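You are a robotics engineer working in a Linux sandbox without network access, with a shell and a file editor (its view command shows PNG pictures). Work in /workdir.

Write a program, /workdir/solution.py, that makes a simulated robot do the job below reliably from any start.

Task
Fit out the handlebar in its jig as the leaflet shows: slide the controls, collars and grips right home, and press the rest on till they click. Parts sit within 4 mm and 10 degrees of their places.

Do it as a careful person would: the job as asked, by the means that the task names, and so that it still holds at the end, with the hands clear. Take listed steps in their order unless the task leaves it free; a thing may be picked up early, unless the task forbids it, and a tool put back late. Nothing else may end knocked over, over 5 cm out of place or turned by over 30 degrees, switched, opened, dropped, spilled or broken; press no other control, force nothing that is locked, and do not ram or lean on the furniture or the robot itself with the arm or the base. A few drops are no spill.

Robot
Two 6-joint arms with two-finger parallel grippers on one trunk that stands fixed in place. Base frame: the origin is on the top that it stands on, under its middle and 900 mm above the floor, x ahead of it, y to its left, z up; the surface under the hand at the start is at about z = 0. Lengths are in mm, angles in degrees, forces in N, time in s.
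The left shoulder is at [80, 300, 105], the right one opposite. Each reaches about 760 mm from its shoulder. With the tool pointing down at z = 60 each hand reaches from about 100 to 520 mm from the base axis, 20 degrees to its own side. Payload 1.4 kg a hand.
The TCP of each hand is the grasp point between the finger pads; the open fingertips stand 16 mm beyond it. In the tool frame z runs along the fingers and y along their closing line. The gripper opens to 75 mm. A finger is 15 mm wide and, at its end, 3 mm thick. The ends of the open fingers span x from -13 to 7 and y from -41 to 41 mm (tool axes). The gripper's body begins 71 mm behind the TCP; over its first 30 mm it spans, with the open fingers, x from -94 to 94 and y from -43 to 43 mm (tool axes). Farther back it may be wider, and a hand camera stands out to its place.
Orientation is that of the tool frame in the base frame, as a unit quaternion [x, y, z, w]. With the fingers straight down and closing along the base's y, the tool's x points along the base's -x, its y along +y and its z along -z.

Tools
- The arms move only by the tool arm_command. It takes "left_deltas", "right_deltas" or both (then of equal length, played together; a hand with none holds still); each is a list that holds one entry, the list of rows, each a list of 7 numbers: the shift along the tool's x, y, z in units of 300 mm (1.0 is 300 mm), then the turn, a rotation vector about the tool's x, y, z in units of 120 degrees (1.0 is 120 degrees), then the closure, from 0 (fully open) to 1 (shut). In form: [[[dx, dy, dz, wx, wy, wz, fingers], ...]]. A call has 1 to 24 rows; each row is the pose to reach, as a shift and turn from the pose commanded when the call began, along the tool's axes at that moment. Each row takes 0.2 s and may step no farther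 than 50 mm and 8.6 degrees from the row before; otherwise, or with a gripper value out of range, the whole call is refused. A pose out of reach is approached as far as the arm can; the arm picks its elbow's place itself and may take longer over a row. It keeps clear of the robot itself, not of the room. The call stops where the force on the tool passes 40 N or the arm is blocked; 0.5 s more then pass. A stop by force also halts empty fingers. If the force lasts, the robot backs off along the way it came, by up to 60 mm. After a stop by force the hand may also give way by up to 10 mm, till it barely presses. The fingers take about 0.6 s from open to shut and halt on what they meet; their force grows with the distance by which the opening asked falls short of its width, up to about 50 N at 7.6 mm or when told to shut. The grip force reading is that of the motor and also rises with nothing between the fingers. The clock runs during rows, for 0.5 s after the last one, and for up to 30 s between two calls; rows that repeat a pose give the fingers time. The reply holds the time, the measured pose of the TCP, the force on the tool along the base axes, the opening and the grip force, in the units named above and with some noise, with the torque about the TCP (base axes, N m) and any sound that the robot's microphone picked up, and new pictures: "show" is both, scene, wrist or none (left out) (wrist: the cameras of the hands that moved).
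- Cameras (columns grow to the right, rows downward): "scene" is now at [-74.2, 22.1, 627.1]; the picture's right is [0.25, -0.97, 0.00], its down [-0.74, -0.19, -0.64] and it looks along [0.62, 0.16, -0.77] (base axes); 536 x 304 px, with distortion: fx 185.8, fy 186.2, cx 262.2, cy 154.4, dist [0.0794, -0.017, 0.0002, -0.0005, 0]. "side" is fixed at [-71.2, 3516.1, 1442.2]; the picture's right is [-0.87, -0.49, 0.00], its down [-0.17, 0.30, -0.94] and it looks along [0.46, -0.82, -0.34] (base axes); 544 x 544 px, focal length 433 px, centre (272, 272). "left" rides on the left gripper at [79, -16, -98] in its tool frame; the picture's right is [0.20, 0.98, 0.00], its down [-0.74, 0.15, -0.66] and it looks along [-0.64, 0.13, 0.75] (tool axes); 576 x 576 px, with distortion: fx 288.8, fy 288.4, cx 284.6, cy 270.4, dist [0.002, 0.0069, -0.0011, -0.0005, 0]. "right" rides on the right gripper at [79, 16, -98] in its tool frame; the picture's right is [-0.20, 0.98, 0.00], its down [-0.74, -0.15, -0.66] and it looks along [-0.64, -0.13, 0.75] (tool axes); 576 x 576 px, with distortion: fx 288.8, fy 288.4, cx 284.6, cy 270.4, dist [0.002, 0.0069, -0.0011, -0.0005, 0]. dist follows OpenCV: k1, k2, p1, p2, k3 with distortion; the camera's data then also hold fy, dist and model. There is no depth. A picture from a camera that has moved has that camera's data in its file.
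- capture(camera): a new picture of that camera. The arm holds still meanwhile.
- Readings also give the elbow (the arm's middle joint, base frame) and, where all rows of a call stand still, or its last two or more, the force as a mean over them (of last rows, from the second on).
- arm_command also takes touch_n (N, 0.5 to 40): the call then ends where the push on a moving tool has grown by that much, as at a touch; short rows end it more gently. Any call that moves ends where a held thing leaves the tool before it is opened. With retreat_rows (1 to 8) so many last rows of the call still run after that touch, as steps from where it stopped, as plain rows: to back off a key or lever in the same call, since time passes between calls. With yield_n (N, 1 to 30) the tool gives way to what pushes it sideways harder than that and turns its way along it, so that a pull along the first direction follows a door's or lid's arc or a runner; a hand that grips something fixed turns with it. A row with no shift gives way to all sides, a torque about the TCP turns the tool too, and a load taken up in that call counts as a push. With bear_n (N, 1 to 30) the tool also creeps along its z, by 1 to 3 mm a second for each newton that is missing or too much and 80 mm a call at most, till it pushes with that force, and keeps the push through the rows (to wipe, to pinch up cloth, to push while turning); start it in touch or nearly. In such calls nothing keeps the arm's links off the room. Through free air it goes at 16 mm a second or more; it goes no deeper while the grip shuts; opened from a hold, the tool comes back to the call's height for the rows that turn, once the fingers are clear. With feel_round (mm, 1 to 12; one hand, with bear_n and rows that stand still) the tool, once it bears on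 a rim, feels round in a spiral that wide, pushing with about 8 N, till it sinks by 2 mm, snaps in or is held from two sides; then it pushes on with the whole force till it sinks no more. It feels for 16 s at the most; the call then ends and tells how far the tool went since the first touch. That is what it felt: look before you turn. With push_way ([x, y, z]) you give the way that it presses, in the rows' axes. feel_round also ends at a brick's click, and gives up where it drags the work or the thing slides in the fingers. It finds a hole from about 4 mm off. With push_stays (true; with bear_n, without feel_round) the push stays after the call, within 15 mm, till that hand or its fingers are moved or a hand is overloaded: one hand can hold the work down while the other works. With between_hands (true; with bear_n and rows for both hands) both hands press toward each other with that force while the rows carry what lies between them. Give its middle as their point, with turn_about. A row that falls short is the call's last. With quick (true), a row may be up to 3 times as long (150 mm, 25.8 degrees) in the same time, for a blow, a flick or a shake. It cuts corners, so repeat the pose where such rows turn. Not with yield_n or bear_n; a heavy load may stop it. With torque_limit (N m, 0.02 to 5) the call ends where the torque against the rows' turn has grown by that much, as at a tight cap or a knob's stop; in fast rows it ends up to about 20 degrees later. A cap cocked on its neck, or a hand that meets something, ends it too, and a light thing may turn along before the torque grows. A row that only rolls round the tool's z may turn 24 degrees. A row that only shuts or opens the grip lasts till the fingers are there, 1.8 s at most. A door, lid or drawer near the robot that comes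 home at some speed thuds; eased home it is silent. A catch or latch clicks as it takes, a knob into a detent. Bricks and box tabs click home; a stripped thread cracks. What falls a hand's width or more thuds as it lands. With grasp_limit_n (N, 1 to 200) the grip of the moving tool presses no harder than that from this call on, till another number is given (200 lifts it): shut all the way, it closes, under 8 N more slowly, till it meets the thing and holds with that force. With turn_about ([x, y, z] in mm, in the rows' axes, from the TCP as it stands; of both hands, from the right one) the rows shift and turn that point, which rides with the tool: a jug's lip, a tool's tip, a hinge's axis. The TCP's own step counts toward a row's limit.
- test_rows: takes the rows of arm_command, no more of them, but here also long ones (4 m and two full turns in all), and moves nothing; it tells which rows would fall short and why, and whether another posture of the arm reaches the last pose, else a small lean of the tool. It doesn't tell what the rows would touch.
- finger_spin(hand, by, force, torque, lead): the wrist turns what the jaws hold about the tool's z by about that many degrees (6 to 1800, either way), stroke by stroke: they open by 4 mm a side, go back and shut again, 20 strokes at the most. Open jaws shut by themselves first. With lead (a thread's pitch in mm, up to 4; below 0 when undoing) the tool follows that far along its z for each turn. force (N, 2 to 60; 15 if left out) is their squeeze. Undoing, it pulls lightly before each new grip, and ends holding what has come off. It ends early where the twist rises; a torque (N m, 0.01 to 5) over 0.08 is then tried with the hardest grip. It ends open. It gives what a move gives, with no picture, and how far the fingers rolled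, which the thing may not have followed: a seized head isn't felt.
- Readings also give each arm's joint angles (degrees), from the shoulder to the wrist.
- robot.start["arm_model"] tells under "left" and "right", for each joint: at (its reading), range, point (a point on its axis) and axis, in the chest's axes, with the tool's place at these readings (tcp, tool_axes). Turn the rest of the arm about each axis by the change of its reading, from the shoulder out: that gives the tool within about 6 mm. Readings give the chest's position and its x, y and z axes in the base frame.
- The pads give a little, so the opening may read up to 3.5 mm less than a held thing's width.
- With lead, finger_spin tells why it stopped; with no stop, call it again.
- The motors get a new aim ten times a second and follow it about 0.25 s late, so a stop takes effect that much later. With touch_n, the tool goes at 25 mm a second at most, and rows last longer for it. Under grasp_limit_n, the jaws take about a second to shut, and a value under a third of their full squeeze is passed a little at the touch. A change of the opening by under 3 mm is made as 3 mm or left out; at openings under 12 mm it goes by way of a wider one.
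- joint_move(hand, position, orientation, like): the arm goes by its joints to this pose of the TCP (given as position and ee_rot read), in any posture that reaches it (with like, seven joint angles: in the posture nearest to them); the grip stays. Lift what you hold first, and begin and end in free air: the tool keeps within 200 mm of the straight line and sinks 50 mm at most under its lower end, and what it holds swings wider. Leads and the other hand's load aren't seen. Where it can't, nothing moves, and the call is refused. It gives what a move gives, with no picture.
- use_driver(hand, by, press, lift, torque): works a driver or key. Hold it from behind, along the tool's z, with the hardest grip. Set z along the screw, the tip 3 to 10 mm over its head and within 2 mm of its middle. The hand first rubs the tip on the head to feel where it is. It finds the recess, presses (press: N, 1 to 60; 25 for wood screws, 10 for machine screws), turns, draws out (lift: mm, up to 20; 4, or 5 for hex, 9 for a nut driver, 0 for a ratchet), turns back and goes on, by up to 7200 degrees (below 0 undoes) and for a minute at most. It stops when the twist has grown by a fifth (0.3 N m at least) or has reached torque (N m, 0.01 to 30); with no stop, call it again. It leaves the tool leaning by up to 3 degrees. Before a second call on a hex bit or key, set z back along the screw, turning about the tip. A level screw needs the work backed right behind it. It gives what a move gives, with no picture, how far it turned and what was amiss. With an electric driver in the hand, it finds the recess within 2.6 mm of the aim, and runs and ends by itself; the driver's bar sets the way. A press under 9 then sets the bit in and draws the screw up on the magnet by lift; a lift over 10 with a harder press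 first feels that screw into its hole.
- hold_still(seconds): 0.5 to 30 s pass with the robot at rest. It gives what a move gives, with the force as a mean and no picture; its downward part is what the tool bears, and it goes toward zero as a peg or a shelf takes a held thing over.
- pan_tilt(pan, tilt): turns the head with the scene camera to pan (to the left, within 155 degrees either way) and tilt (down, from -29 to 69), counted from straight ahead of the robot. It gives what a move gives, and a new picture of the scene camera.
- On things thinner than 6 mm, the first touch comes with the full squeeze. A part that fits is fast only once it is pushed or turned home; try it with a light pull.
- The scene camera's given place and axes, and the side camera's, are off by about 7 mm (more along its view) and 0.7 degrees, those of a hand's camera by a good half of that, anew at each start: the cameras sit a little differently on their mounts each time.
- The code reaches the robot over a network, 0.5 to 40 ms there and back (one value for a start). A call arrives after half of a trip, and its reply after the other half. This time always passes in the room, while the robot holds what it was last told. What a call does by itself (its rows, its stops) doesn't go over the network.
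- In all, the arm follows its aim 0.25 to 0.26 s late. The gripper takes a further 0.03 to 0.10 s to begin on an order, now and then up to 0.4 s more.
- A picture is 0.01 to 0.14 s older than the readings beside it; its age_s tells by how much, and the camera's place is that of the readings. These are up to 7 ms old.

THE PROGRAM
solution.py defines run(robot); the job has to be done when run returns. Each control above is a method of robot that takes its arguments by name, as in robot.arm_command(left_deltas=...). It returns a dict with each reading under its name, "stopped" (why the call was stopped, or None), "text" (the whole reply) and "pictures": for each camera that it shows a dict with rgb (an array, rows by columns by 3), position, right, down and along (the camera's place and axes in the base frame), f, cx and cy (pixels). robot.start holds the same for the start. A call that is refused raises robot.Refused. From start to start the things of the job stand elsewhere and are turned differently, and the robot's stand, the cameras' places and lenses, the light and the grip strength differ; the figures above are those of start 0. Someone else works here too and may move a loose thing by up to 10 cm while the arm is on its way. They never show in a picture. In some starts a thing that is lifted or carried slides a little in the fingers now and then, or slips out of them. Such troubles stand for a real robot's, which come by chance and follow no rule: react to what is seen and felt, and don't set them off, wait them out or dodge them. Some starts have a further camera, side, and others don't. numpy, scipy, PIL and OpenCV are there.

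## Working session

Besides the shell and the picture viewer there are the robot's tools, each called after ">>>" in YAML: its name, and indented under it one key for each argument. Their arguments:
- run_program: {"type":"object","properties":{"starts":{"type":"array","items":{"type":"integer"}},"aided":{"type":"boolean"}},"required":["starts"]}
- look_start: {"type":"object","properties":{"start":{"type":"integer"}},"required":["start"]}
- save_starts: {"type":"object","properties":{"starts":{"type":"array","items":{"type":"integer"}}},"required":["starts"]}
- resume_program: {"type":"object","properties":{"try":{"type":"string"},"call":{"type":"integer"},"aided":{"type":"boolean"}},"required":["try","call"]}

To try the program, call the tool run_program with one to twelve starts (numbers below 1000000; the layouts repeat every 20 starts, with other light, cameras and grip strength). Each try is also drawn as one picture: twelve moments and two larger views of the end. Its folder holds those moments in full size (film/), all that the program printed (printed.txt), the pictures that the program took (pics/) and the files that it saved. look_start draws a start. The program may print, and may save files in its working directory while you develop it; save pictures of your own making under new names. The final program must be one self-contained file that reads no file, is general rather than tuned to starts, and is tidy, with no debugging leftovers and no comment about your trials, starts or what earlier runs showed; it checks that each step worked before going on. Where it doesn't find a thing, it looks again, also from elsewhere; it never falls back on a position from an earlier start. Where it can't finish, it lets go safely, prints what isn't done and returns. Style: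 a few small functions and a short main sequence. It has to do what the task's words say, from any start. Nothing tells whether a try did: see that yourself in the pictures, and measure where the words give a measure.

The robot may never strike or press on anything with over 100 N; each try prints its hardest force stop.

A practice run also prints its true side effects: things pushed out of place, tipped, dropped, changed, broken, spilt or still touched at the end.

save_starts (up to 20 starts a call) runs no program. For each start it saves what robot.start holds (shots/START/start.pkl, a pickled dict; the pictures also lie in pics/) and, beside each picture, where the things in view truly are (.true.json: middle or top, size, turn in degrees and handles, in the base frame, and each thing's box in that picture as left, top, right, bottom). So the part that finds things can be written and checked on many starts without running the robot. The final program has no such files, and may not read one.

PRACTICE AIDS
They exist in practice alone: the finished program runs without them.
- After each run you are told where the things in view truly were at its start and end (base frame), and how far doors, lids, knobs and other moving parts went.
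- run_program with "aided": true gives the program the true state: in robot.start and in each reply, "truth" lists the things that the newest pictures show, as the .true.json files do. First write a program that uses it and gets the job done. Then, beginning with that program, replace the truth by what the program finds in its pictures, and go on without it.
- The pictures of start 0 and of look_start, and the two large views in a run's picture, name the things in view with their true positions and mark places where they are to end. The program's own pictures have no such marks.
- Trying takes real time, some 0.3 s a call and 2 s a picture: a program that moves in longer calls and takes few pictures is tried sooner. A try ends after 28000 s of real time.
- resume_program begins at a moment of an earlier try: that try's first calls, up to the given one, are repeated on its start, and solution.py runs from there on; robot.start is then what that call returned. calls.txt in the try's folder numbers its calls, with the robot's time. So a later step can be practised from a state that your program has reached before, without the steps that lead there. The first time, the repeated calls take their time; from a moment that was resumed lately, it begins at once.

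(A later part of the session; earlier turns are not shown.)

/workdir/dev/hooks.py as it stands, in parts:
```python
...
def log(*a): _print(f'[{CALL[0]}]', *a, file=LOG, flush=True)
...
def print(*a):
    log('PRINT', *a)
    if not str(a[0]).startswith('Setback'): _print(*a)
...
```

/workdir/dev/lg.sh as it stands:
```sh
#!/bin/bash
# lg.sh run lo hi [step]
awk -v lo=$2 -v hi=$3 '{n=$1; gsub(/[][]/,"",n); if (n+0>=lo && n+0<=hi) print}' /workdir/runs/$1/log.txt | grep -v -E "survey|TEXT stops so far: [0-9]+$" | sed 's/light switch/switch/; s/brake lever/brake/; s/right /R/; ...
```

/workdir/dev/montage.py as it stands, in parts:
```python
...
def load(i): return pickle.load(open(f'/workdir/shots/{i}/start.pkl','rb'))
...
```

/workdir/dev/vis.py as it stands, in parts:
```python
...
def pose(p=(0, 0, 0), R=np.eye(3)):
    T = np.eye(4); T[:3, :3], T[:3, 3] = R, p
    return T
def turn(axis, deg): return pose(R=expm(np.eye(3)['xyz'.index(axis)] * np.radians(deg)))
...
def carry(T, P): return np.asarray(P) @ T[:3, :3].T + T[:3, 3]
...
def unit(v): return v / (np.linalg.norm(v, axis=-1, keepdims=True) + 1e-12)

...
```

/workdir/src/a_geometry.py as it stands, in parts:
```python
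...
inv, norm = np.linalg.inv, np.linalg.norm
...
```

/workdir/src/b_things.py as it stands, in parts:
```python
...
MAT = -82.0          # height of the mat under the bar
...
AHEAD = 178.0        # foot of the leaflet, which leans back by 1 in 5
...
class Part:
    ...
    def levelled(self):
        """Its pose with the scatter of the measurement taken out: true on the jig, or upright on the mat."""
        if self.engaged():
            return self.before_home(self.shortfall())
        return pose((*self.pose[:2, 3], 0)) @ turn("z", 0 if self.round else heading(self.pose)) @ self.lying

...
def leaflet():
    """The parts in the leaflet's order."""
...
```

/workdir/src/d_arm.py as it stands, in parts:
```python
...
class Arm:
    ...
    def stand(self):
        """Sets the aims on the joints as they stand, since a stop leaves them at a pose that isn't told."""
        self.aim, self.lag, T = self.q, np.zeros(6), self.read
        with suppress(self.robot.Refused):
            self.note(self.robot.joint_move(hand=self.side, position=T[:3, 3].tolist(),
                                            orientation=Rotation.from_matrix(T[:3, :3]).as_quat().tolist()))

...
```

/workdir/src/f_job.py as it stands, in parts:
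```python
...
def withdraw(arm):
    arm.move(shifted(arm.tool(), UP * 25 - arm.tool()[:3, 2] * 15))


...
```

```bash
cd /workdir && F() { W=160 dev/lg.sh 014_start$1 $2 $3 | grep -v -E "SETBACK in|>> (recover|pick|let_go|thread)|TEXT joint"; echo; }; F 39 310 352; F 33 196 246; F 38 128 156
```

```text
[310] held Rend cap q 73 70 rel [0.2 0.9 1.1 0.7 -0.2 0.4] tcp [0.3 6.9 11.2] f [0.9 -1. 0.1] op 30.8 d [-0.2 -0.9 1.9] -39 t 90
[310] PLAN Lend cap left t 671.3 lean 10 [-89, -90] 31.4
[312] seen Lend cap q 47 rel [-8.9 78.1 -66.6 -0. 0. -0.3] tcp [-1.6 0.2 45.9] f [0.4 -0.1 0.7] op 47.1 d [-1.1 -2.1 0.6] 174 t 90
[315] seen Lend cap q 56 rel [-9. 77.9 -67.8 -0.1 0. 0.1] tcp [1.4 3.7 13.7] f [0.7 -0.9 1.6] op 47.1 d [-1. -1.9 1.8] 174 t 90
[318] held Lend cap q 54 82 rel [-8.2 73.2 -40.2 3. 0.3 0.9] tcp [-0.5 8.4 17.3] f [0.9 0.4 -1.9] op 30.8 d [-1.8 2.9 5.2] 2 t 90
[320] held Lend cap q 78 75 rel [-0.9 24.6 1. -0.1 0.1 -0.6] tcp [-0.6 8.3 17. ] f [-2.2 0.5 -1.2] op 30.8 d [-2.1 3.4 5.1] 64 t 93
[322] held Lend cap q 74 76 rel [1. 11.7 1.4 -0.1 -0.4 -0.6] tcp [-0.6 8. 16.6] f [2. 0.8 1.2] op 30.8 d [-2. 3.3 4.6] 72 t 93
[324] held Lend cap q 74 75 rel [-0.1 11.7 1.4 -0.2 -0.2 -0.2] tcp [-0.6 7.7 16.4] f [-0.9 0.4 -0.1] op 30.8 d [-1.9 2.4 4.6] 70 t 93
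[326] held Lend cap q 80 78 rel [0.2 12.2 0.8 -0.2 0.1 -0.1] tcp [-0.6 7.4 16.2] f [-0.3 0.1 0.3] op 30.8 d [-2.2 2.8 4.2] 63 t 93
[328] held Lend cap q 82 82 rel [0.1 5.1 0.6 1.1 0.2 0.1] tcp [-0.6 7.3 16.1] f [1.2 2.1 -0.4] op 30.8 d [-2.1 2.9 4.4] 38 t 91
[330] held Lend cap q 74 74 rel [0. 11.7 1. -0.2 -0.1 0.2] tcp [-0.6 7.2 16.1] f [1.7 -0.9 1.2] op 30.8 d [-2. 2.3 4. ] 67 t 92
[332] held Lend cap q 82 79 rel [-0.4 5.3 0.6 1.2 0.3 -0. ] tcp [-0.7 7.1 16. ] f [0.9 3. 0.3] op 30.8 d [-1.6 2.7 4.4] 32 t 91
[334] held Lend cap q 71 76 rel [0.1 11.5 1.9 -0.1 -0.1 0.1] tcp [-0.6 7. 15.9] f [0.4 -1.1 -2. ] op 30.8 d [-1.1 1.5 4.1] 67 t 92
[336] held Lend cap q 83 81 rel [0.5 5.2 2.3 1.1 -0.3 -0.2] tcp [-0.7 7.1 16. ] f [-0.4 2. -1.2] op 30.8 d [-2.5 2.8 3.7] 46 t 91
[338] held Lend cap q 75 79 rel [1. 11.4 -1.1 -0. 0.1 0.1] tcp [-0.7 7. 15.9] f [0.5 -1.4 1.6] op 30.8 d [-2. 1.6 4.1] 62 t 92
[340] held Lend cap q 79 80 rel [0.6 12.5 -0.9 -0.1 0. -0. ] tcp [-0.7 7. 15.9] f [0.5 0.2 0.3] op 30.8 d [-2.6 1.5 3.9] 63 t 92
[342] held Lend cap q 77 76 rel [-0.2 5.3 -0.9 1.2 -0.2 0.2] tcp [-0.6 7.1 16. ] f [-0.1 2.9 -0.1] op 30.8 d [-1.8 2.7 3.9] 42 t 91
[344] held Lend cap q 81 82 rel [0. 12.1 -1.1 -0. 0.3 -0. ] tcp [-0.7 7.1 16. ] f [-2. -0.7 -1.7] op 30.8 d [-1. 1.9 4.1] 60 t 92
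[346] held Lend cap q 82 81 rel [1.8 11.7 0. -0.1 0. -0.3] tcp [-0.6 7.1 15.9] f [0.7 0.2 -0.8] op 30.8 d [-1.8 2.3 4. ] 63 t 92
[348] held Lend cap q 81 84 rel [1.6 5.5 0.3 1.1 -0.2 0.1] tcp [-0.5 7. 15.9] f [0.2 1.8 0.4] op 30.8 d [-1.6 2.5 3.7] 44 t 91
[350] held Lend cap q 79 80 rel [-1.6 11.7 0.4 0.1 0. 0.2] tcp [-0.7 7. 15.8] f [2.2 -1.6 0.9] op 30.8 d [-1.4 1.3 3.6] 63 t 92
[352] held Lend cap q 80 78 rel [-2.1 5.4 0.5 1.1 -0.2 -0. ] tcp [-0.7 7. 15.8] f [0.2 2.5 0.6] op 30.8 d [-1.9 2.6 3.5] 46 t 91
[352] PRINT Setback: the Lend cap does not go on.

[197] seen Rgrip q 91 rel [133.2 -172.1 -64.5 -0.1 0. -0.3] tcp [-1.1 5. 7.4] f [2.8 -1. -0.2] op 48.5 d [-1.2 0.1 -1.5] -180 t 90
[200] held Rgrip q 84 82 rel [132.6 -172.7 -35.6 0. 0.5 -0.5] tcp [-0.1 4.8 7.2] f [-0.4 0.9 -2.5] op 28.6 d [-0.6 0.7 -1.4] 178 t 90
[202] held Rgrip q j71 80 79 rel [-1.1 -125.1 1.4 0.3 -0.1 0.2] tcp [-0.1 4.8 7.2] f [2.1 -0.8 1. ] op 28.6 d [0.1 -0.9 0.6] 11 t 90
[204] held Rgrip q j74 81 82 rel [-0.6 -113.4 -1. -0.2 0.2 0.3] tcp [-0.1 4.8 7.1] f [-1.5 -1.1 -2.6] op 28.6 d [0.6 -0.6 1. ] -34 t 90
[206] held Rgrip q j71 83 82 rel [0.5 -113.8 0.4 -0.3 -0.1 -0. ] tcp [-0.1 4.8 7.1] f [1. 0.5 -0.1] op 28.6 d [0.5 -0.2 0.6] -22 t 90
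[208] held Rgrip q j70 84 84 rel [2.4 -107. 0.6 -0.1 -0.5 -0. ] tcp [0. 4.6 7.3] f [0.6 -2.9 -0.6] op 28.6 d [-0.4 -1. 1.4] -5 t 90
[210] held Rgrip q j74 85 85 rel [0.5 -111.1 1.7 0.3 -0.1 0.8] tcp [0. 4.6 7.3] f [1.4 2.3 0.7] op 28.6 d [-0.5 0.1 1.3] 11 t 90
[212] held Rgrip q j70 87 87 rel [0.5 -112.5 0.4 0. -0.1 0.3] tcp [0. 4.6 7.3] f [0.6 1. 0.4] op 28.6 d [-0.5 -0.5 0.6] -5 t 90
[214] held Rgrip q j71 84 84 rel [1.6 -107. 1.2 0.1 -0.6 -0.5] tcp [0. 4.4 7.4] f [-0.4 -3.3 -0.3] op 28.6 d [-0.6 -1. 0.8] 2 t 90
[216] held Rgrip q j71 83 83 rel [-0.3 -111.4 2.6 0.3 -0.3 0.4] tcp [0. 4.4 7.4] f [-0.4 0. 0. ] op 28.6 d [-0.7 0.4 1.4] 10 t 90
[218] held Rgrip q j71 84 84 rel [-0. -113.1 1. 0.1 -0. -0.1] tcp [0. 4.4 7.4] f [0.4 0.9 -0.4] op 28.6 d [-1. 0.1 1. ] -1 t 90
[220] held Rgrip q j72 87 88 rel [1.5 -106.8 2.6 -0.5 -0.7 -0.6] tcp [0. 4.3 7.4] f [0.8 -3.2 0.1] op 28.6 d [-0.5 -1.2 1.4] -17 t 89
[222] held Rgrip q 83 81 rel [-0.6 -112. -1.6 0.1 0.1 0.1] tcp [0. 4.3 7.4] f [1.3 1.9 0.8] op 28.6 d [-1.4 1. 1.6] 10 t 90
[224] held Rgrip q 88 87 rel [-1.1 -106.4 -0.7 0.3 -0.2 -0.8] tcp [-0. 4.1 7.6] f [-0.9 -3.1 0. ] op 28.6 d [-0.9 -0.6 1.7] 4 t 90
[226] held Rgrip q 85 84 rel [0.7 -113.3 -0.6 0.2 0.1 -0. ] tcp [-0. 4.1 7.6] f [-2.2 -0.1 -2.7] op 28.6 d [-1.7 1.3 1.6] 10 t 90
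[228] held Rgrip q 89 89 rel [0.4 -106.5 0.7 -0.3 0.1 -0.6] tcp [0. 4. 7.7] f [0.1 -1.9 -0.2] op 28.6 d [-0.4 -0.5 1.3] -19 t 90
[230] held Rgrip q 85 85 rel [-2. -113.5 -0.2 -0.1 0.1 -0.3] tcp [0. 4. 7.7] f [2.2 2.6 0.8] op 28.6 d [-1. 1.5 2.2] 0 t 90
[232] held Rgrip q 87 87 rel [-2.8 -106.6 0.7 -0. 0.1 -0.3] tcp [-0. 3.9 7.7] f [0.1 -3.5 0.2] op 28.6 d [-0.2 -0.4 1.3] -8 t 90
[232] PRINT Setback: the Rgrip does not go on.
[234] held Rgrip q 88 87 rel [-2.1 -107.7 1.1 -0.2 -0.2 -0.6] tcp [0. 3.9 7.7] f [0.5 -0.1 0.3] op 28.6 d [-0.9 0.7 0.9] -8 t 90
[237] held Rgrip q 88 88 rel [-0.7 -123.9 -0.2 -0.2 0.5 -0.9] tcp [-0. 3.9 7.8] f [-0.5 1.3 1.3] op 28.6 d [-1.3 0.9 2.2] -8 t 90
[239] held Rgrip q 89 89 rel [0.2 -113. -0.9 -0.1 0.2 -0.1] tcp [-0. 3.9 7.7] f [-1. -0.8 -1.2] op 28.6 d [-0.2 0. 1.9] 2 t 90
[241] held Rgrip q 87 87 rel [-0.3 -112.8 0.3 0.1 -0.2 -0. ] tcp [-0. 3.9 7.8] f [0.5 0.9 -0.9] op 28.6 d [-0.7 0.8 1.7] 9 t 90
[243] held Rgrip q 88 90 rel [1.6 -95.7 0.5 1.2 -0.2 0.4] tcp [-0. 3.8 7.5] f [0.8 0.7 -1. ] op 32.3 d [-0.6 0.7 1.5] 39 t 91
[243] >> slide
[245] held Rgrip q j68 91 91 rel [0.3 -42.1 -0.8 1.3 0.3 0.2] tcp [-0. 3.7 7.5] f [-1.3 -3. -3.6] op 32.3 d [1.7 0.1 0.8] 37 t 91

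[128] held brake q j57 70 71 rel [-0.6 141.3 -0.8 -0. 0.1 0.6] tcp [12.6 9.5 10.8] f [0.9 1.3 1. ] op 58.4 d [0.8 0.9 0.7] -88 t 1
[130] held brake q j65 69 70 rel [0.4 122. 0.6 -2.1 0.3 -0.3] tcp [12.5 9.5 10.8] f [0.1 -0.3 -1.6] op 58.4 d [-0.6 0.8 -0.6] -89 t 1
[130] >> slide
[132] held brake q j71 70 70 rel [0. 67.2 0.5 -2.1 0.4 -0.1] tcp [12.5 9.5 10.6] f [2.8 2.3 -0.3] op 58.4 d [-1.1 0.5 -0.5] -89 t 1
[134] held brake q j87 73 71 rel [0.2 11.7 0.4 -2. -0.1 -0.8] tcp [12.4 9.7 10.7] f [-1.8 1.7 -2.5] op 58.4 d [-0.5 0.3 0.6] -89 t 1
[136] held brake q j89 45 50 rel [-0.3 0.9 0.1 2.2 -2.9 -2.6] tcp [12.8 9.8 9.4] f [0.3 4.6 -0.3] op 58.4 d [-0.3 1. 0. ] -89 t 1
[140] UNSEEN brake q j78 34 rel [-0.3 0.9 0.1 2.2 -2.9 -2.6] tcp [14. 8.3 48.6] f [-0.5 -1.4 -1.9] op 65.3 d [-1.3 2. -2. ] -89 t 8
[140] PRINT Setback: the brake is not home.
[143] PLAN brake Lt 324.8 lean 34 [-90, -90] 58.2
[145] seen brake q j75 70 rel [0.1 1.5 1. -0.6 8.8 0.6] tcp [8.5 7.1 43.4] f [0.8 0.6 1. ] op 74.2 d [-0.7 -0.2 -2.6] -89 t 8
[147] seen brake q j81 75 rel [0.1 2.5 1. -1.3 8.8 0.2] tcp [14. 4.2 10.1] f [-0.1 -1.7 2.7] op 74.2 d [-1. -1. -2.7] -89 t 8
[149] seen brake q j80 67 rel [-0. 2.5 1.1 -1. 8.7 0.3] tcp [12.6 7.6 8.3] f [0.6 -1.3 0. ] op 74.2 d [-0.8 -1.1 -2.7] -89 t 8
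[151] held brake q j83 75 74 rel [0.3 2.5 1.1 -1.4 8.2 0.8] tcp [13.6 7.3 9. ] f [2.2 -0.8 1.8] op 59.1 d [-1.9 -0.2 -2.7] -87 t 7
[151] >> slide
[153] held brake q j86 73 74 rel [-0. 0.7 0.2 -1.4 0.6 0.4] tcp [13.4 6.5 9.2] f [1.6 4.6 0.6] op 58.7 d [-1.9 0.7 -0.3] -88 t 1
```

```bash
cd /workdir && cat > dev/t31.py <<'E'
# per part: attempts, opening at thread, true-est errors at last look before each first thread/insert push, time taken
import re,sys,collections,glob,numpy as np
T=collections.defaultdict(list)
for d in sorted(glob.glob(f'/workdir/runs/{sys.argv[1]}_*/log.txt')):
    L=open(d).read().split('\n'); part=None; n=collections.Counter(); D={}; OP={}; pk={}; last=None
    for i,l in enumerate(L):
        m=re.match(r'\[(\d+)\] PLAN (.*) (left|right) t',l)
        if m: part=m[2]
        m=re.match(r'\[(\d+)\] (held|seen) (.*) q .* op ([\d.]+) true-est \[(.*)\]',l)
        if m:
            v=np.array(m[5].split(),float)
            if m[2]=='seen' and part not in D: pk[part]=v
            if m[2]=='held' and n[part]==1 and part not in D: D[part]=v; OP[part]=m[4]
        if '>> thread' in l or '>> insert' in l: n[part]+=1
    for p in D: T[p].append((d[-10:-8],n[p],OP[p],D[p],pk.get(p)))
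for p,v in T.items():
    E=np.array([x[3] for x in v]); P=np.array([x[4] for x in v]); f=lambda a:'%4.1f %4.1f %4.1f'%tuple(a)
    print('%-13s tries %-26s'%(p,' '.join(str(x[1]) for x in v)),'d',f(np.median(E,0)),'sd',f(E.std(0)),'| pick',f(np.median(P,0)),'sd',f(P.std(0)), ' '.join(x[2] for x in v) if 'grip' in p else '')
E
python dev/t31.py 014; python - <<'E'
import pickle,numpy as np
for s in range(32,44):
    rec=pickle.load(open(f'/workdir/runs/014_start{s}/rec.pkl','rb'))['rec']
    t=[(i+1,x['tilt']) for i,(n,k,r) in enumerate(rec) for x in r.get('truth') or [] if 'brake' in x['name'] and x['centre'][2]>80 and x['centre'][1]<203]
    o=[];[o.append(x) for x in t if not o or o[-1][1]!=x[1]]
    sn=[(i+1,round(max(abs(np.r_[r['left_force'],r['right_force']])))) for i,(n,k,r) in enumerate(rec) if r.get('heard')]
    print(s,'brake tilt',[(a,int(b)) for a,b in o],'heard',sn, set(str(r.get('heard')) for n,k,r in rec))
print([x for x in rec[200][2]['truth']][:2])
E
```

```text
light switch  tries 1 1 1 1 2 1 1 1 1 1 1 1    d -0.3  1.2 -0.8 sd  0.3  1.2  0.7 | pick -0.8  1.2 -0.2 sd  1.2  1.8  0.7 
bell          tries 1 1 1 1 1 1 1 1 1 1 1 1    d -0.2 -0.6 -1.1 sd  0.4  0.6  0.5 | pick -0.2 -0.5 -0.1 sd  0.9  1.1  0.6 
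throttle      tries 1 1 1 1 1 1 1 3 1 1 1      d -0.4  1.0 -0.3 sd  0.6  0.8  0.4 | pick  2.0 -1.1 -0.1 sd  1.4  2.3  0.9 
brake lever   tries 1 1 1 1 1 1 1 1 1 1 1      d -0.5  0.1  0.8 sd  1.7  0.7  0.5 | pick  1.1  1.0 -0.2 sd  0.8  0.8  0.3 
right collar  tries 1 1 1 1 1 1 1 1 1 2 1      d  0.2 -0.5  0.7 sd  1.1  0.6  0.6 | pick  0.2  1.3  0.1 sd  0.7  1.3  0.7 
left collar   tries 1 1 1 1 1 1 1 1 1 1 1      d -0.5  0.9  0.6 sd  1.6  0.6  0.5 | pick -0.4 -0.6 -0.2 sd  0.9  1.0  0.7 
right grip    tries 1 7 1 1 2 1 1 2 2 1 1      d -1.4 -0.6  0.9 sd  1.0  0.4  0.7 | pick -0.2  0.1 -1.4 sd  1.1  1.1  0.7 27.7 28.6 27.9 28.0 28.1 28.4 28.5 29.0 28.3 30.6 27.7
left grip     tries 4 2 1 2 1 1 5 2 1 1 2      d -1.7  0.5  0.5 sd  0.5  0.4  0.9 | pick -1.5  0.1  0.1 sd  0.7  1.1  0.6 27.7 28.6 29.0 28.0 28.1 28.4 27.4 28.2 28.3 30.6 28.9
right end cap tries 1 1 1 1 1 1 1 4            d  0.2 -1.1  0.9 sd  0.5  0.5  1.0 | pick -0.8 -0.4 -0.3 sd  0.8  1.0  0.6 
left end cap  tries 2 1 1 1 4 36 1 4           d -0.9  1.2  1.2 sd  0.4  0.9  1.3 | pick -1.1 -0.9  0.3 sd  1.1  0.8  0.7 
display       tries 2 1 1 1                    d  0.2  0.9 -0.6 sd  0.3  0.5  0.5 | pick -0.1  2.8  0.8 sd  0.3  0.8  0.4 
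cover         tries 1 1 2                      d  0.1 -0.1  0.7 sd  0.4  0.3  0.5 | pick -2.3  0.4  0.2 sd  1.0  0.7  0.2 
key           tries 1 3 1                      d -1.1  0.1  0.9 sd  0.9  0.3  0.8 | pick -1.8  1.0  0.7 sd  0.9  1.0  0.2 
lamp          tries 1 1 1                      d  0.7  1.4 -0.4 sd  0.3  0.6  0.5 | pick -0.9  1.3  0.7 sd  0.0  1.2  0.1 
right signal  tries 36 36 36                   d  0.8  3.7 -2.7 sd  0.8  1.3  1.5 | pick -0.9  2.4  0.4 sd  0.6  1.7  0.4 
32 brake tilt [(135, 1), (137, 2), (138, 10), (197, 9), (209, 10), (385, 9), (386, 10), (388, 9), (393, 10)] heard [(321, 20), (385, 20), (388, 3)] {'snap, snap', 'None', 'pop', 'snap'}
33 brake tilt [(130, 1), (135, 9), (198, 10)] heard [(318, 21)] {'None', 'snap'}
34 brake tilt [(131, 1), (133, 2), (134, 9), (200, 10), (379, 9), (381, 10), (406, 11), (409, 10), (436, 11), (437, 10), (477, 11), (478, 10), (479, 11), (481, 10), (500, 11), (502, 10), (559, 11), (560, 10), (622, 11), (625, 10), (633, 11), (634, 10), (648, 11), (649, 10), (667, 11), (668, 10), (758, 11), (760, 10), (805, 11), (806, 10)] heard [(279, 18), (282, 2), (322, 33), (351, 19), (379, 13), (408, 23)] {'None', 'snap'}
35 brake tilt [(136, 2), (141, 8), (169, 9), (207, 10), (398, 9), (400, 10), (417, 9), (419, 10), (443, 11), (446, 10), (564, 11), (566, 10), (580, 11), (582, 10), (622, 11), (623, 10), (732, 11), (733, 10), (792, 11), (793, 10)] heard [(297, 19), (310, 3), (348, 19), (378, 22), (417, 2), (445, 22)] {'None', 'snap'}
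36 brake tilt [] heard [] {'None'}
37 brake tilt [(134, 2), (137, 9), (212, 10)] heard [(318, 4)] {'None', 'snap'}
38 brake tilt [(135, 1), (138, 8), (152, 1), (155, 8), (172, 9), (227, 10)] heard [] {'None'}
39 brake tilt [(148, 1), (151, 10), (204, 9), (226, 10)] heard [] {'None'}
40 brake tilt [(210, 1), (213, 9), (225, 1), (228, 8), (269, 9), (293, 8), (294, 9), (309, 10), (617, 9), (622, 10)] heard [(418, 13), (423, 37), (538, 19), (595, 26), (621, 12), (648, 13)] {'None', 'snap'}
41 brake tilt [(142, 1), (144, 2), (145, 10), (193, 9), (195, 10), (198, 9), (209, 10)] heard [] {'None'}
42 brake tilt [(145, 2), (147, 1), (148, 10), (213, 9), (227, 10)] heard [(350, 17), (470, 2), (477, 18)] {'None', 'pop', 'snap'}
43 brake tilt [(144, 2), (147, 9), (214, 10)] heard [] {'None'}
[{'name': 'brass bell', 'centre': [246.0, 135.0, 99.0], 'size': [38.0, 46.0, 61.0], 'yaw': -90.0, 'tilt': 1, 'foot_top_z': [68.0, 129.0]}, {'name': 'hand brake lever', 'centre': [268.0, 200.0, 89.0], 'size': [113.0, 69.0, 42.0], 'yaw': -90.0, 'tilt': 9, 'foot_top_z': [62.0, 116.0]}]
```

```bash
cd /workdir
export OMP_NUM_THREADS=1 OPENBLAS_NUM_THREADS=1; python - <<'E'
import pickle,numpy as np,json,glob,cv2
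np.set_printoptions(precision=1,suppress=True,linewidth=200)
st=pickle.load(open('shots/0/start.pkl','rb')); m=st['arm_model']['right']
A=np.array(m['tool_axes']); 
for p,a in zip(m['point'],m['axis']): print('pivot in tool',A@(np.array(p)-m['tcp']),'axis',(A@np.array(a)).round(2))
for s in range(20):
    st=pickle.load(open(f'shots/{s}/start.pkl','rb')); print(s,np.array(st['arm_model']['right']['point'][0])+st['chest position'],np.array(st['arm_model']['left']['point'][0])+st['chest position'],list(st['pictures']), np.array(st['pictures']['side']['position']) if 'side' in st['pictures'] else '')
names=set()
for f in glob.glob('shots/*/pics/*.true.json'):
    d=json.load(open(f)); 
    for t in (d if isinstance(d,list) else d.get('things',d.get('truth',[]))): names.add(t['name'])
print(sorted(names))
E
```

```text
pivot in tool [335.5 -11.1  69. ] axis [ 0.  0. -1.]
pivot in tool [316.3 -10.1  27.7] axis [0. 1. 0.]
pivot in tool [316.3 -10.1  27.7] axis [0. 0. 0.]
pivot in tool [ 206.7   -4.1 -212.4] axis [0. 1. 0.]
pivot in tool [ -44.     1.2 -240.3] axis [0. 1. 0.]
pivot in tool [ -83.5    0.8 -166.3] axis [ 1. -0. -0.]
pivot in tool [ -44.    0. -131.] axis [-0.  0.  1.]
0 [  59.8 -300.    64. ] [ 59.8 300.   64. ] ['scene', 'right', 'left', 'side'] [ -71.2 3516.1 1442.2]
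1 [  60.2 -300.2   64. ] [ 60.2 299.8  64. ] ['scene', 'right', 'left', 'side'] [-845.9 2026.1 1405.5]
2 [  60.1 -300.    64.1] [ 60.1 300.   64.1] ['scene', 'right', 'left', 'side'] [-282.4 2120.5 1043.5]
3 [  60.  -300.1   64.2] [ 60.  299.9  64.2] ['scene', 'right', 'left', 'side'] [-248.4 3501.9 1268.4]
4 [  60.  -299.9   64. ] [ 60.  300.1  64. ] ['scene', 'right', 'left', 'side'] [-947.3 2572.1 1159.7]
5 [  59.9 -300.1   64.2] [ 59.9 299.9  64.2] ['scene', 'right', 'left', 'side'] [-376.4 2503.2  967.4]
6 [  60.  -300.1   64. ] [ 60.  299.9  64. ] ['scene', 'right', 'left', 'side'] [-909.8 1647.3  968.6]
7 [  59.9 -299.8   64.1] [ 59.9 300.2  64.1] ['scene', 'right', 'left', 'side'] [ -834.6 -2709.3   715.5]
8 [  60.  -299.8   64.1] [ 60.  300.2  64.1] ['scene', 'right', 'left', 'side'] [-1190.3  1912.2   834.1]
9 [  59.9 -300.    64.3] [ 59.9 300.   64.3] ['scene', 'right', 'left', 'side'] [ -908.9 -2625.    769.5]
10 [  59.9 -300.    64.1] [ 59.9 300.   64.1] ['scene', 'right', 'left', 'side'] [-820.9 1799.4  740.5]
11 [  59.9 -299.9   64. ] [ 59.9 300.1  64. ] ['scene', 'right', 'left', 'side'] [-1603.7  3497.1  1114. ]
12 [  60.  -299.9   64.1] [ 60.  300.1  64.1] ['scene', 'right', 'left', 'side'] [-395.3 2487.9  986.4]
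13 [  60.  -299.9   64.1] [ 60.  300.1  64.1] ['scene', 'right', 'left', 'side'] [-285.3 2114.2 1057.6]
14 [  60.  -300.    64.1] [ 60.  300.   64.1] ['scene', 'right', 'left', 'side'] [-534.6 2007.5  853.7]
15 [  60.1 -299.8   64.2] [ 60.1 300.2  64.2] ['scene', 'right', 'left', 'side'] [-314.7 2458.6 1232. ]
16 [  59.9 -300.    64. ] [ 59.9 300.   64. ] ['scene', 'right', 'left', 'side'] [ -956.9 -2597.6   674.5]
17 [  60.1 -300.1   64.3] [ 60.1 299.9  64.3] ['scene', 'right', 'left', 'side'] [-1222.   2301.1  1299.5]
18 [  60.  -299.9   64.1] [ 60.  300.1  64.1] ['scene', 'right', 'left', 'side'] [-307.6 2965.  1094.3]
19 [  60.1 -300.    64. ] [ 60.1 300.   64. ] ['scene', 'right', 'left', 'side'] [-694.5 1862.6  924.1]
['bar end cap', 'brass bell', 'crimp press sliding table', 'display cover', 'front lamp', 'grip collar', 'hand brake lever', 'light switch', 'power key', 'ribbed grip', 'speed display', 'thumb throttle', 'turn signal', 'wheel hub', 'wheel hub bearing']
```

```bash
cd /workdir && export OMP_NUM_THREADS=1 OPENBLAS_NUM_THREADS=1; cat > dev/t32.py <<'E'
import sys; sys.argv=sys.argv[:1]
exec(open('/workdir/dev/rp.py').read().split("if __name__")[0])
J=[0,1,3,4,5,6]; out=[]
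for d in sorted(glob.glob('/workdir/runs/01[24]*/rec.pkl')):
    D=pickle.load(open(d,'rb')); rec,fits=D['rec'],D['fits']
    mounts=[inv(f['out'][0]) for f in fits if f['group'][0][0] in (1,-1)]
    for f in fits:
        nm=f['group'][0][0]
        if nm not in ('SIGNAL','DISPLAY','LAMP','SWITCH','BELL','GRIP') : continue
        n,k,r=rec[f['call']-1]; side=list(r['pictures'])[0]
        jig=[T for a,T in f['others'] if a=='JIG']
        if not jig or r[side+'_position'][0]<350 or r[side+'_position'][2]>75 or r[side+'_gripper_force']>5: continue
        tool=inv(jig[0])@inv(mounts[side=='left']); q5=r[side+'_joint angles'][6]
        L=tool@pose((-44,0,0))@turn('z',-q5); p=carry(L,(-39.5,0,-166.3)); ax=-L[:3,0]
        nrm=unit(np.array([-1,0,0.2])); gap=(p-(AHEAD,0,MAT))@nrm
        hit=any('leant' in rec[c][2]['text'] for c in range(f['call']-3,f['call']-1))
        out.append((gap,-ax@nrm,hit,d[14:25],f['call'],nm,p))
out.sort(key=lambda o:o[0])
for o in out[:22]+[o for o in out[22:] if o[2]]: print('%.0f %.2f'%o[:2],*o[2:])
E
python dev/t32.py
```

```text
Traceback (most recent call last):
  File "/workdir/dev/t32.py", line 10, in <module>
    n,k,r=rec[f['call']-1]; side=list(r['pictures'])[0]
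                                 ~~~~~~~~~~~~~~~~~~~^^^
IndexError: list index out of range
```

```bash
cd /workdir && export OMP_NUM_THREADS=1 OPENBLAS_NUM_THREADS=1; sed -i "s/n,k,r=rec\[f\['call'\]-1\]; side=list(r\['pictures'\])\[0\]/n,k,r=rec[f['call']-1]\n        if not r.get('pictures'): continue\n        side=list(r['pictures'])[0]/" dev/t32.py; python dev/t32.py
```

```text
41 0.89 True 012_start25 211 SIGNAL [ 176.  -222.   119.1]
41 0.90 True 012_start20 252 SIGNAL [ 174.6 -254.2  112.5]
42 0.88 True 012_start29 209 SIGNAL [ 175.7 -220.2  119.7]
42 0.86 False 012_start28 229 SIGNAL [ 176.3 -216.4  122.6]
42 0.89 False 012_start20 254 SIGNAL [ 173.9 -253.   112.7]
42 0.88 False 012_start29 211 SIGNAL [ 175.1 -219.7  119.1]
43 0.98 False 014_start41 208 GRIP [ 174.5 -341.4  117.3]
43 0.89 False 012_start25 213 SIGNAL [ 174.7 -219.5  119. ]
43 0.98 False 014_start41 206 GRIP [ 174.1 -340.1  117.5]
43 0.89 False 012_start22 146 SIGNAL [ 173.7 -221.7  116.3]
43 0.89 False 014_start35 459 SIGNAL [ 174.7 -216.7  121.6]
43 0.87 False 014_start40 660 SIGNAL [ 174.6 -218.   121. ]
44 0.88 False 012_start29 207 SIGNAL [ 177.2 -218.   136.5]
44 0.96 False 014_start33 195 GRIP [ 173.3 -337.7  118. ]
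44 0.87 False 014_start40 658 SIGNAL [ 174.1 -215.9  122.3]
44 0.98 False 014_start37 198 GRIP [ 172.8 -342.2  116.9]
44 0.88 False 014_start35 457 SIGNAL [ 174.1 -216.9  123.3]
44 0.97 False 014_start43 213 GRIP [ 173.  -341.1  118.2]
44 0.97 False 014_start38 222 GRIP [ 172.5 -341.1  116.2]
44 0.97 False 014_start39 212 GRIP [ 172.4 -335.7  115.4]
44 0.96 False 014_start33 197 GRIP [ 172.5 -338.4  116.6]
44 0.97 False 014_start38 226 GRIP [ 172.4 -343.6  116.7]
46 0.84 True 014_start34 418 SIGNAL [ 171.6 -179.8  121.4]
47 0.83 True 012_start27 122 SIGNAL [ 170.8 -213.5  121.7]
120 -0.90 True 012_start31 28 DISPLAY [ 95.6  58.4 117.4]
123 -0.94 True 014_start40 436 DISPLAY [ 92.  125.8 115.9]
128 -0.98 True 012_start27 28 DISPLAY [ 86.2 133.3 110.9]
```

```bash
cd /workdir && export OMP_NUM_THREADS=1 OPENBLAS_NUM_THREADS=1; sed -i "s/turn('z',-q5)/turn('z',q5 if side=='left' else -q5)/; s/^for o in out\[:22\].*/for nm in ('DISPLAY','SWITCH','BELL','LAMP'): print(nm,' '.join('%.0f\/%.2f%s'%(o[0],o[1],'!'*o[2]) for o in [o for o in out if o[5]==nm][:24]))/" dev/t32.py; python dev/t32.py
```

```text
DISPLAY 50/0.90 50/0.87! 50/0.90 50/0.90 50/0.90 51/0.91 51/0.89 52/0.87! 52/0.89 52/0.89 52/0.90 53/0.89 53/0.90 53/0.87 53/0.87 53/0.89 54/0.89! 54/0.86 54/0.90 54/0.90 54/0.88 54/0.89 55/0.90 55/0.86
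SWITCH 51/0.60 52/0.61 53/0.59 54/0.59 54/0.61 54/0.60 54/0.58 55/0.58 55/0.59 55/0.56 55/0.59 55/0.57 55/0.59 55/0.55 56/0.60 56/0.59 56/0.56 56/0.56 56/0.55 56/0.57 56/0.58 56/0.58 56/0.56 56/0.56
BELL 56/0.95 56/0.94 56/0.94 56/0.94 57/0.93 57/0.94 58/0.94 58/0.93 58/0.92 58/0.93 58/0.94 58/0.94 59/0.91 60/0.91
LAMP 40/0.96 48/0.97 49/0.97 49/0.95 50/0.97 50/0.97 50/0.97 51/0.95 52/0.98 52/0.95 52/0.97 52/0.97 52/0.96 53/0.95 54/0.95 55/0.98 55/0.95 55/0.95 55/0.97 55/0.96 56/0.97 56/0.97 56/0.97 57/0.96
```

View /workdir/runs/014_start40/film.png

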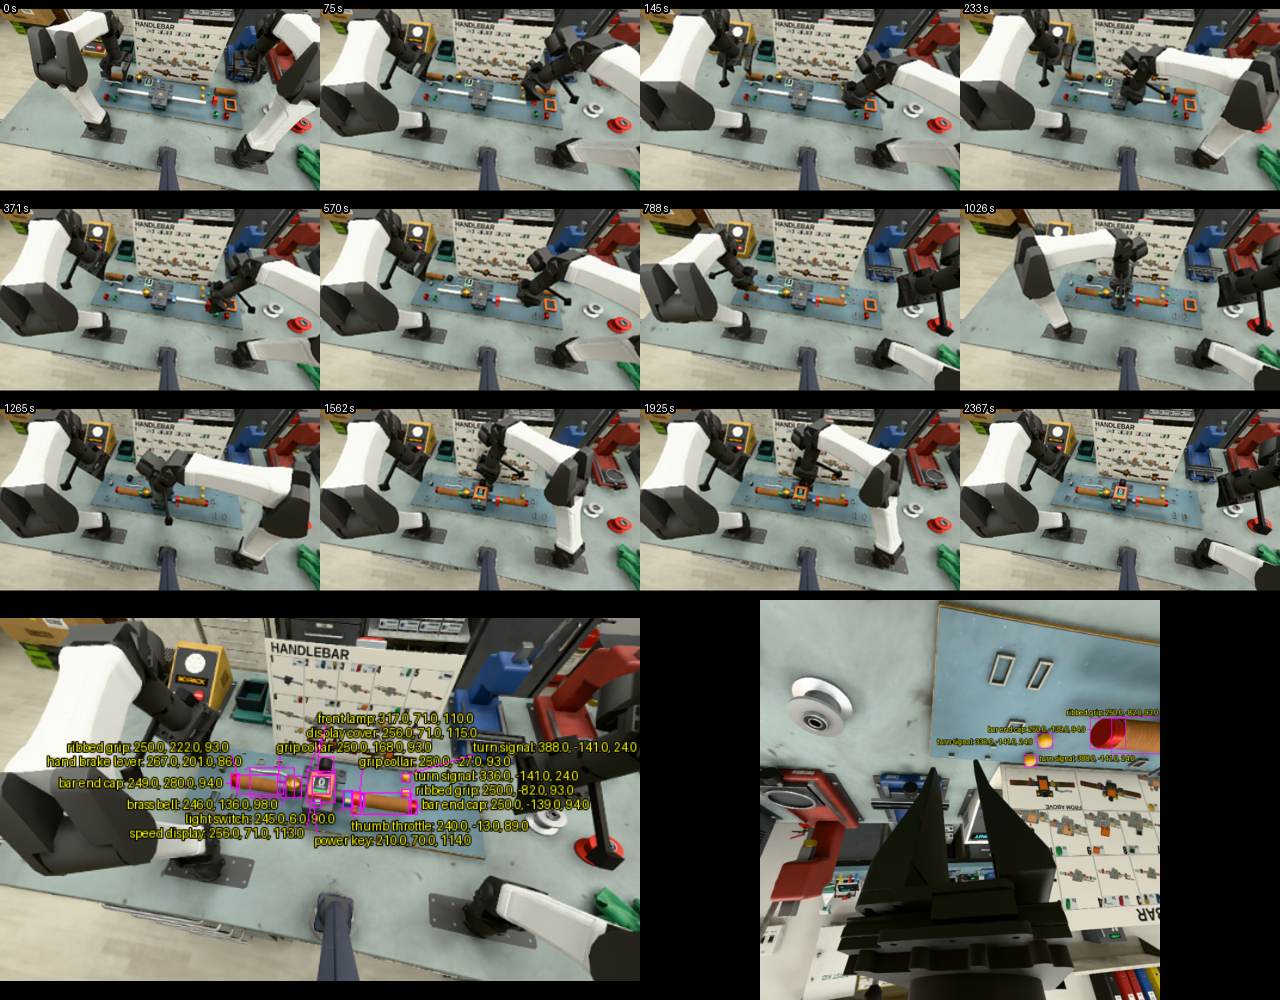

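```bash
cd /workdir && export OMP_NUM_THREADS=1 OPENBLAS_NUM_THREADS=1; python - <<'E'
import pickle,numpy as np
from scipy.spatial.transform import Rotation
np.set_printoptions(precision=1,suppress=True,linewidth=200)
def show(s,side,a,b,name):
    rec=pickle.load(open(f'runs/014_start{s}/rec.pkl','rb'))['rec']; p0=np.array(rec[a-1][2][side+'_position']); R0=Rotation.from_quat(rec[a-1][2][side+'_ee_rot'])
    print(s,a,name,' | '.join('%s F%s%s'%(np.array(r[side+'_position'])-p0,np.array(r[side+'_force']).round().astype(int),' SNAP' if r.get('heard') else '') for n,k,r in rec[a:b]))
show(40,'left',474,480,'fail');show(40,'left',535,538,'ok');show(32,'left',363,369,'fail');show(32,'left',382,385,'ok');show(34,'left',317,323,'ok33');show(35,'left',345,349,'ok')
rec=pickle.load(open(f'runs/014_start36/rec.pkl','rb'))['rec']; print([k for k in rec[59][2] if not k.startswith('left')])
E
grep -h "held display" runs/014_start3[45]/log.txt | tail -n 20 | cut -c1-150 | awk 'NR%4==0'; W=160 dev/lg.sh 014_start32 300 322; W=160 dev/lg.sh 014_start43 258 290 | grep -v "SETBACK in"|head -12;  W=160 dev/lg.sh 014_start43 228 238
```

```text
40 474 fail [-0.2  0.3 -0.8] F[ 1 -1 11] | [-0.8  0.5 -1.8] F[ 1  0 15] | [-1.2  0.9 -2.3] F[ 1 -2 21] | [-2.2  2.  -4.3] F[ 1 -1 24] | [-2.4  1.9 -8. ] F[ 1 -3 33] | [-0.7  0.4 -0.8] F[ 0 -1  7]
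40 535 ok [-0.2  0.4 -1.1] F[ 2 -2 11] | [-0.6  0.8 -1.8] F[ 0 -1 14] | [-1.3  1.4 -3.5] F[ 2 -2 19] SNAP
32 363 fail [ 0.   1.2 -1.2] F[ 2  0 10] | [-0.4  1.7 -1.6] F[ 3  1 14] | [-1.   2.8 -3. ] F[ 2 -1 19] | [-1.7  4.  -6.6] F[ 3 -2 22] | [-1.  5. -8.] F[ 3  1 35] | [-0.5  5.7 -8.2] F[ 2  0 38]
32 382 ok [-0.4 -0.1 -0.5] F[ 2 -1 11] | [-0.7  0.  -1. ] F[ 2 -1 16] | [-1.5 -0.2 -2.4] F[ 1 -2 20] SNAP
34 317 ok33 [-0.7  0.2 -0.5] F[ 0 -1  9] | [-1.3  0.3 -1. ] F[ 0 -1 14] | [-2.3  0.4 -1.7] F[ 1  0 20] | [-3.   2.2 -5.9] F[ 0  0 21] | [-4.3  2.3 -8.4] F[ 0  2 33] SNAP | [-1.   0.5 -0.9] F[ 2 -2  4]
35 345 ok [-0.4  0.2 -0.5] F[ 0 -2  8] | [-0.2  0.9 -1.1] F[ 1 -2 15] | [-1.   1.3 -2.2] F[ 2 -1 19] SNAP | [-1.5 -0.5 -0.8] F[ 3 -2  4]
['stopped', 'text', 'time', 'right_position', 'right_ee_rot', 'right_force', 'right_mean force', 'right_moment', 'right_opening', 'right_gripper_force', 'right_joint angles', 'right_elbow', 'right hand out of reach, approached as far as the arm can', "right joints allow a turn about the tool's z of", 'chest position', 'chest axes', 'head pan, tilt', 'truth', 'pictures', 'wall', 'aims']
[309] held display q j61 84 85 rel [-0.8 -3.2 13.2 -4.4  3.2 -0. ] tcp [ 0.1  5.7 25.8] f [-0.2 -0.4 -0.8] op 48.6 true-est [0.4 0.7 0. ] yaw -90.0 ti
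[331] held display q 70 69 rel [123.3  87.1 -69.1   0.9   0.2   0.2] tcp [-0.   6.9 26.2] f [-0.2 -1.2 -2.4] op 48.8 true-est [-0.3  1.   1.3] yaw -90
[339] held display q j62 68 54 rel [-1.2 -2.7 14.8 -3.8  3.5 -0.1] tcp [ 0.2  6.5 25.9] f [ 0.3 -1.  -0.2] op 48.8 true-est [-0.2  0.2 -0.6] yaw -91.0
[300] held Lend cap q 68 86 rel [-11.1 76.6 -35.3 0.2 0.2 0.3] tcp [0.1 2.6 13.6] f [-0.9 -0.1 -2.3] op 30.7 d [0.1 -1.6 0.3] 26 t 90
[302] held Lend cap q 76 80 rel [-2.6 22.7 -1.1 -0.1 0.3 0.3] tcp [0.1 3. 13.9] f [-2. 0.6 -2.2] op 30.7 d [0.6 0.3 1.1] 61 t 91
[302] >> thread
[304] held Lend cap q 81 85 rel [-0.3 11.2 -1.1 0. 0.1 -0. ] tcp [0. 3. 13.8] f [-1.4 -0.1 -1.9] op 30.7 d [-0.7 -0.2 1.1] 62 t 91
[306] held Lend cap q 80 84 rel [-0.6 10.6 -0.1 -0.2 0.1 -0.1] tcp [0.1 3.1 13.9] f [-0.1 0.6 -0.9] op 30.7 d [-0.4 -0.6 1.1] 70 t 91
[308] held Lend cap q 81 81 rel [-0.6 4.2 -1.4 1.4 0.2 -0. ] tcp [0.1 3.3 14. ] f [0.2 2.7 -2.2] op 30.7 d [0.6 0.9 2.3] -46 t 89
[308] >> thread
[310] held Lend cap q 82 85 rel [-1.2 10.7 0.3 -0.2 0.1 -0.2] tcp [0. 3.2 13.9] f [-0.8 -1.1 -2.4] op 30.7 d [0.2 -0.7 0.7] 61 t 91
[312] held Lend cap q 76 78 rel [0.7 11. 1.9 -0.1 -0.3 0.2] tcp [0.2 3.3 14.1] f [0.9 -0.2 0.1] op 30.7 d [-0.7 0. 1.1] 77 t 91
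[314] held Lend cap q 80 85 rel [-0.5 13. -0.1 -0.1 -0.1 0.1] tcp [0.1 3.2 13.9] f [-2. -0.6 -0.8] op 30.7 d [-0.5 -1. 1.1] 68 t 91
[316] held Lend cap q 75 82 rel [-0.1 1.2 -2.3 0.3 0.2 0. ] tcp [0.1 3.3 14. ] f [-0.7 1.4 -1.3] op 30.7 d [0.1 -0.2 2.3] 48 t 91
[316] >> press
[321] TEXT arm_c heard: snap, snap F [1.6, 15.2, -2.3] [1.1, -19.8, -2.5]
[322] >> let_go
[258] held Lgrip q 70 70 rel [0.4 30.3 -1.1 -0.8 0.3 -0.1] tcp [-0.1 4.7 5.5] f [-2. 2.1 -3.2] op 32.3 d [-1.4 0.7 1.1] 115 t 91
[260] held Lgrip q j68 88 88 rel [-0.7 -0.1 0.9 0.1 0.1 -0.3] tcp [-0.1 4.6 5. ] f [1.1 5.3 1.3] op 32.3 d [0.7 -0.9 1.1] -145 t 90
[261] >> let_go
[264] seen Lgrip q j60 95 rel [-0. -0.7 -1.6 -0.7 -0.1 -0.2] tcp [1.2 1.8 46.2] f [-3. -0.8 -1.8] op 39.5 d [0. 0.7 0.6] 0 t 90
[264] >> pick
[264] PLAN Rend cap right t 576.2 lean 30 [25, 90] 31.4
[265] TEXT arm_c Rhand out of reach, approached as far as the arm can: row 5 (row 5: the arm would meet the robot's body; short by 11.0 mm and F [-2.1, -0.4, -1
[265] PRINT Setback: the hand met something on its way.
[265] >> recover
[268] PRINT Setback: the hand met something on its way.
[268] >> recover
[271] TEXT arm_c Rhand out of reach, approached as far as the arm can: row 2 (row 2: joint 4 at its end (1 is at the shoulder); short by 4.0 m F [-1.3, -0.6, -1
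[228] held Rgrip q j79 86 85 rel [-0.6 -42.3 1. 0.5 0.1 0.2] tcp [0. 5.2 8.4] f [-3.2 -2.4 -3.4] op 32.3 d [0.6 -0.7 2. ] 6 t 90
[230] held Rgrip q j77 89 90 rel [-0.3 -0. 0.8 -0.2 -0.2 0.2] tcp [-0. 4.7 8.5] f [-0.4 -3.7 0.8] op 32.3 d [0.3 1. 2.2] -25 t 89
[231] >> let_go
[234] seen Rgrip q j56 96 rel [-0.1 -1.3 0.9 0.9 -0.5 -0. ] tcp [0.3 -3.5 51.2] f [0.1 0.6 -1.7] op 39.5 d [0.1 0.3 -1.9] 0 t 90
[235] >> pick
[235] PLAN Lgrip left t 519.3 lean 20 [-89, -90] 32.6
[237] seen Lgrip q 81 rel [132.7 135.8 -65.8 0. -0. -0.1] tcp [-2. 5.2 39.6] f [-1.9 -1.3 -1.7] op 48.6 d [-0.7 0.2 0.8] 180 t 90
```

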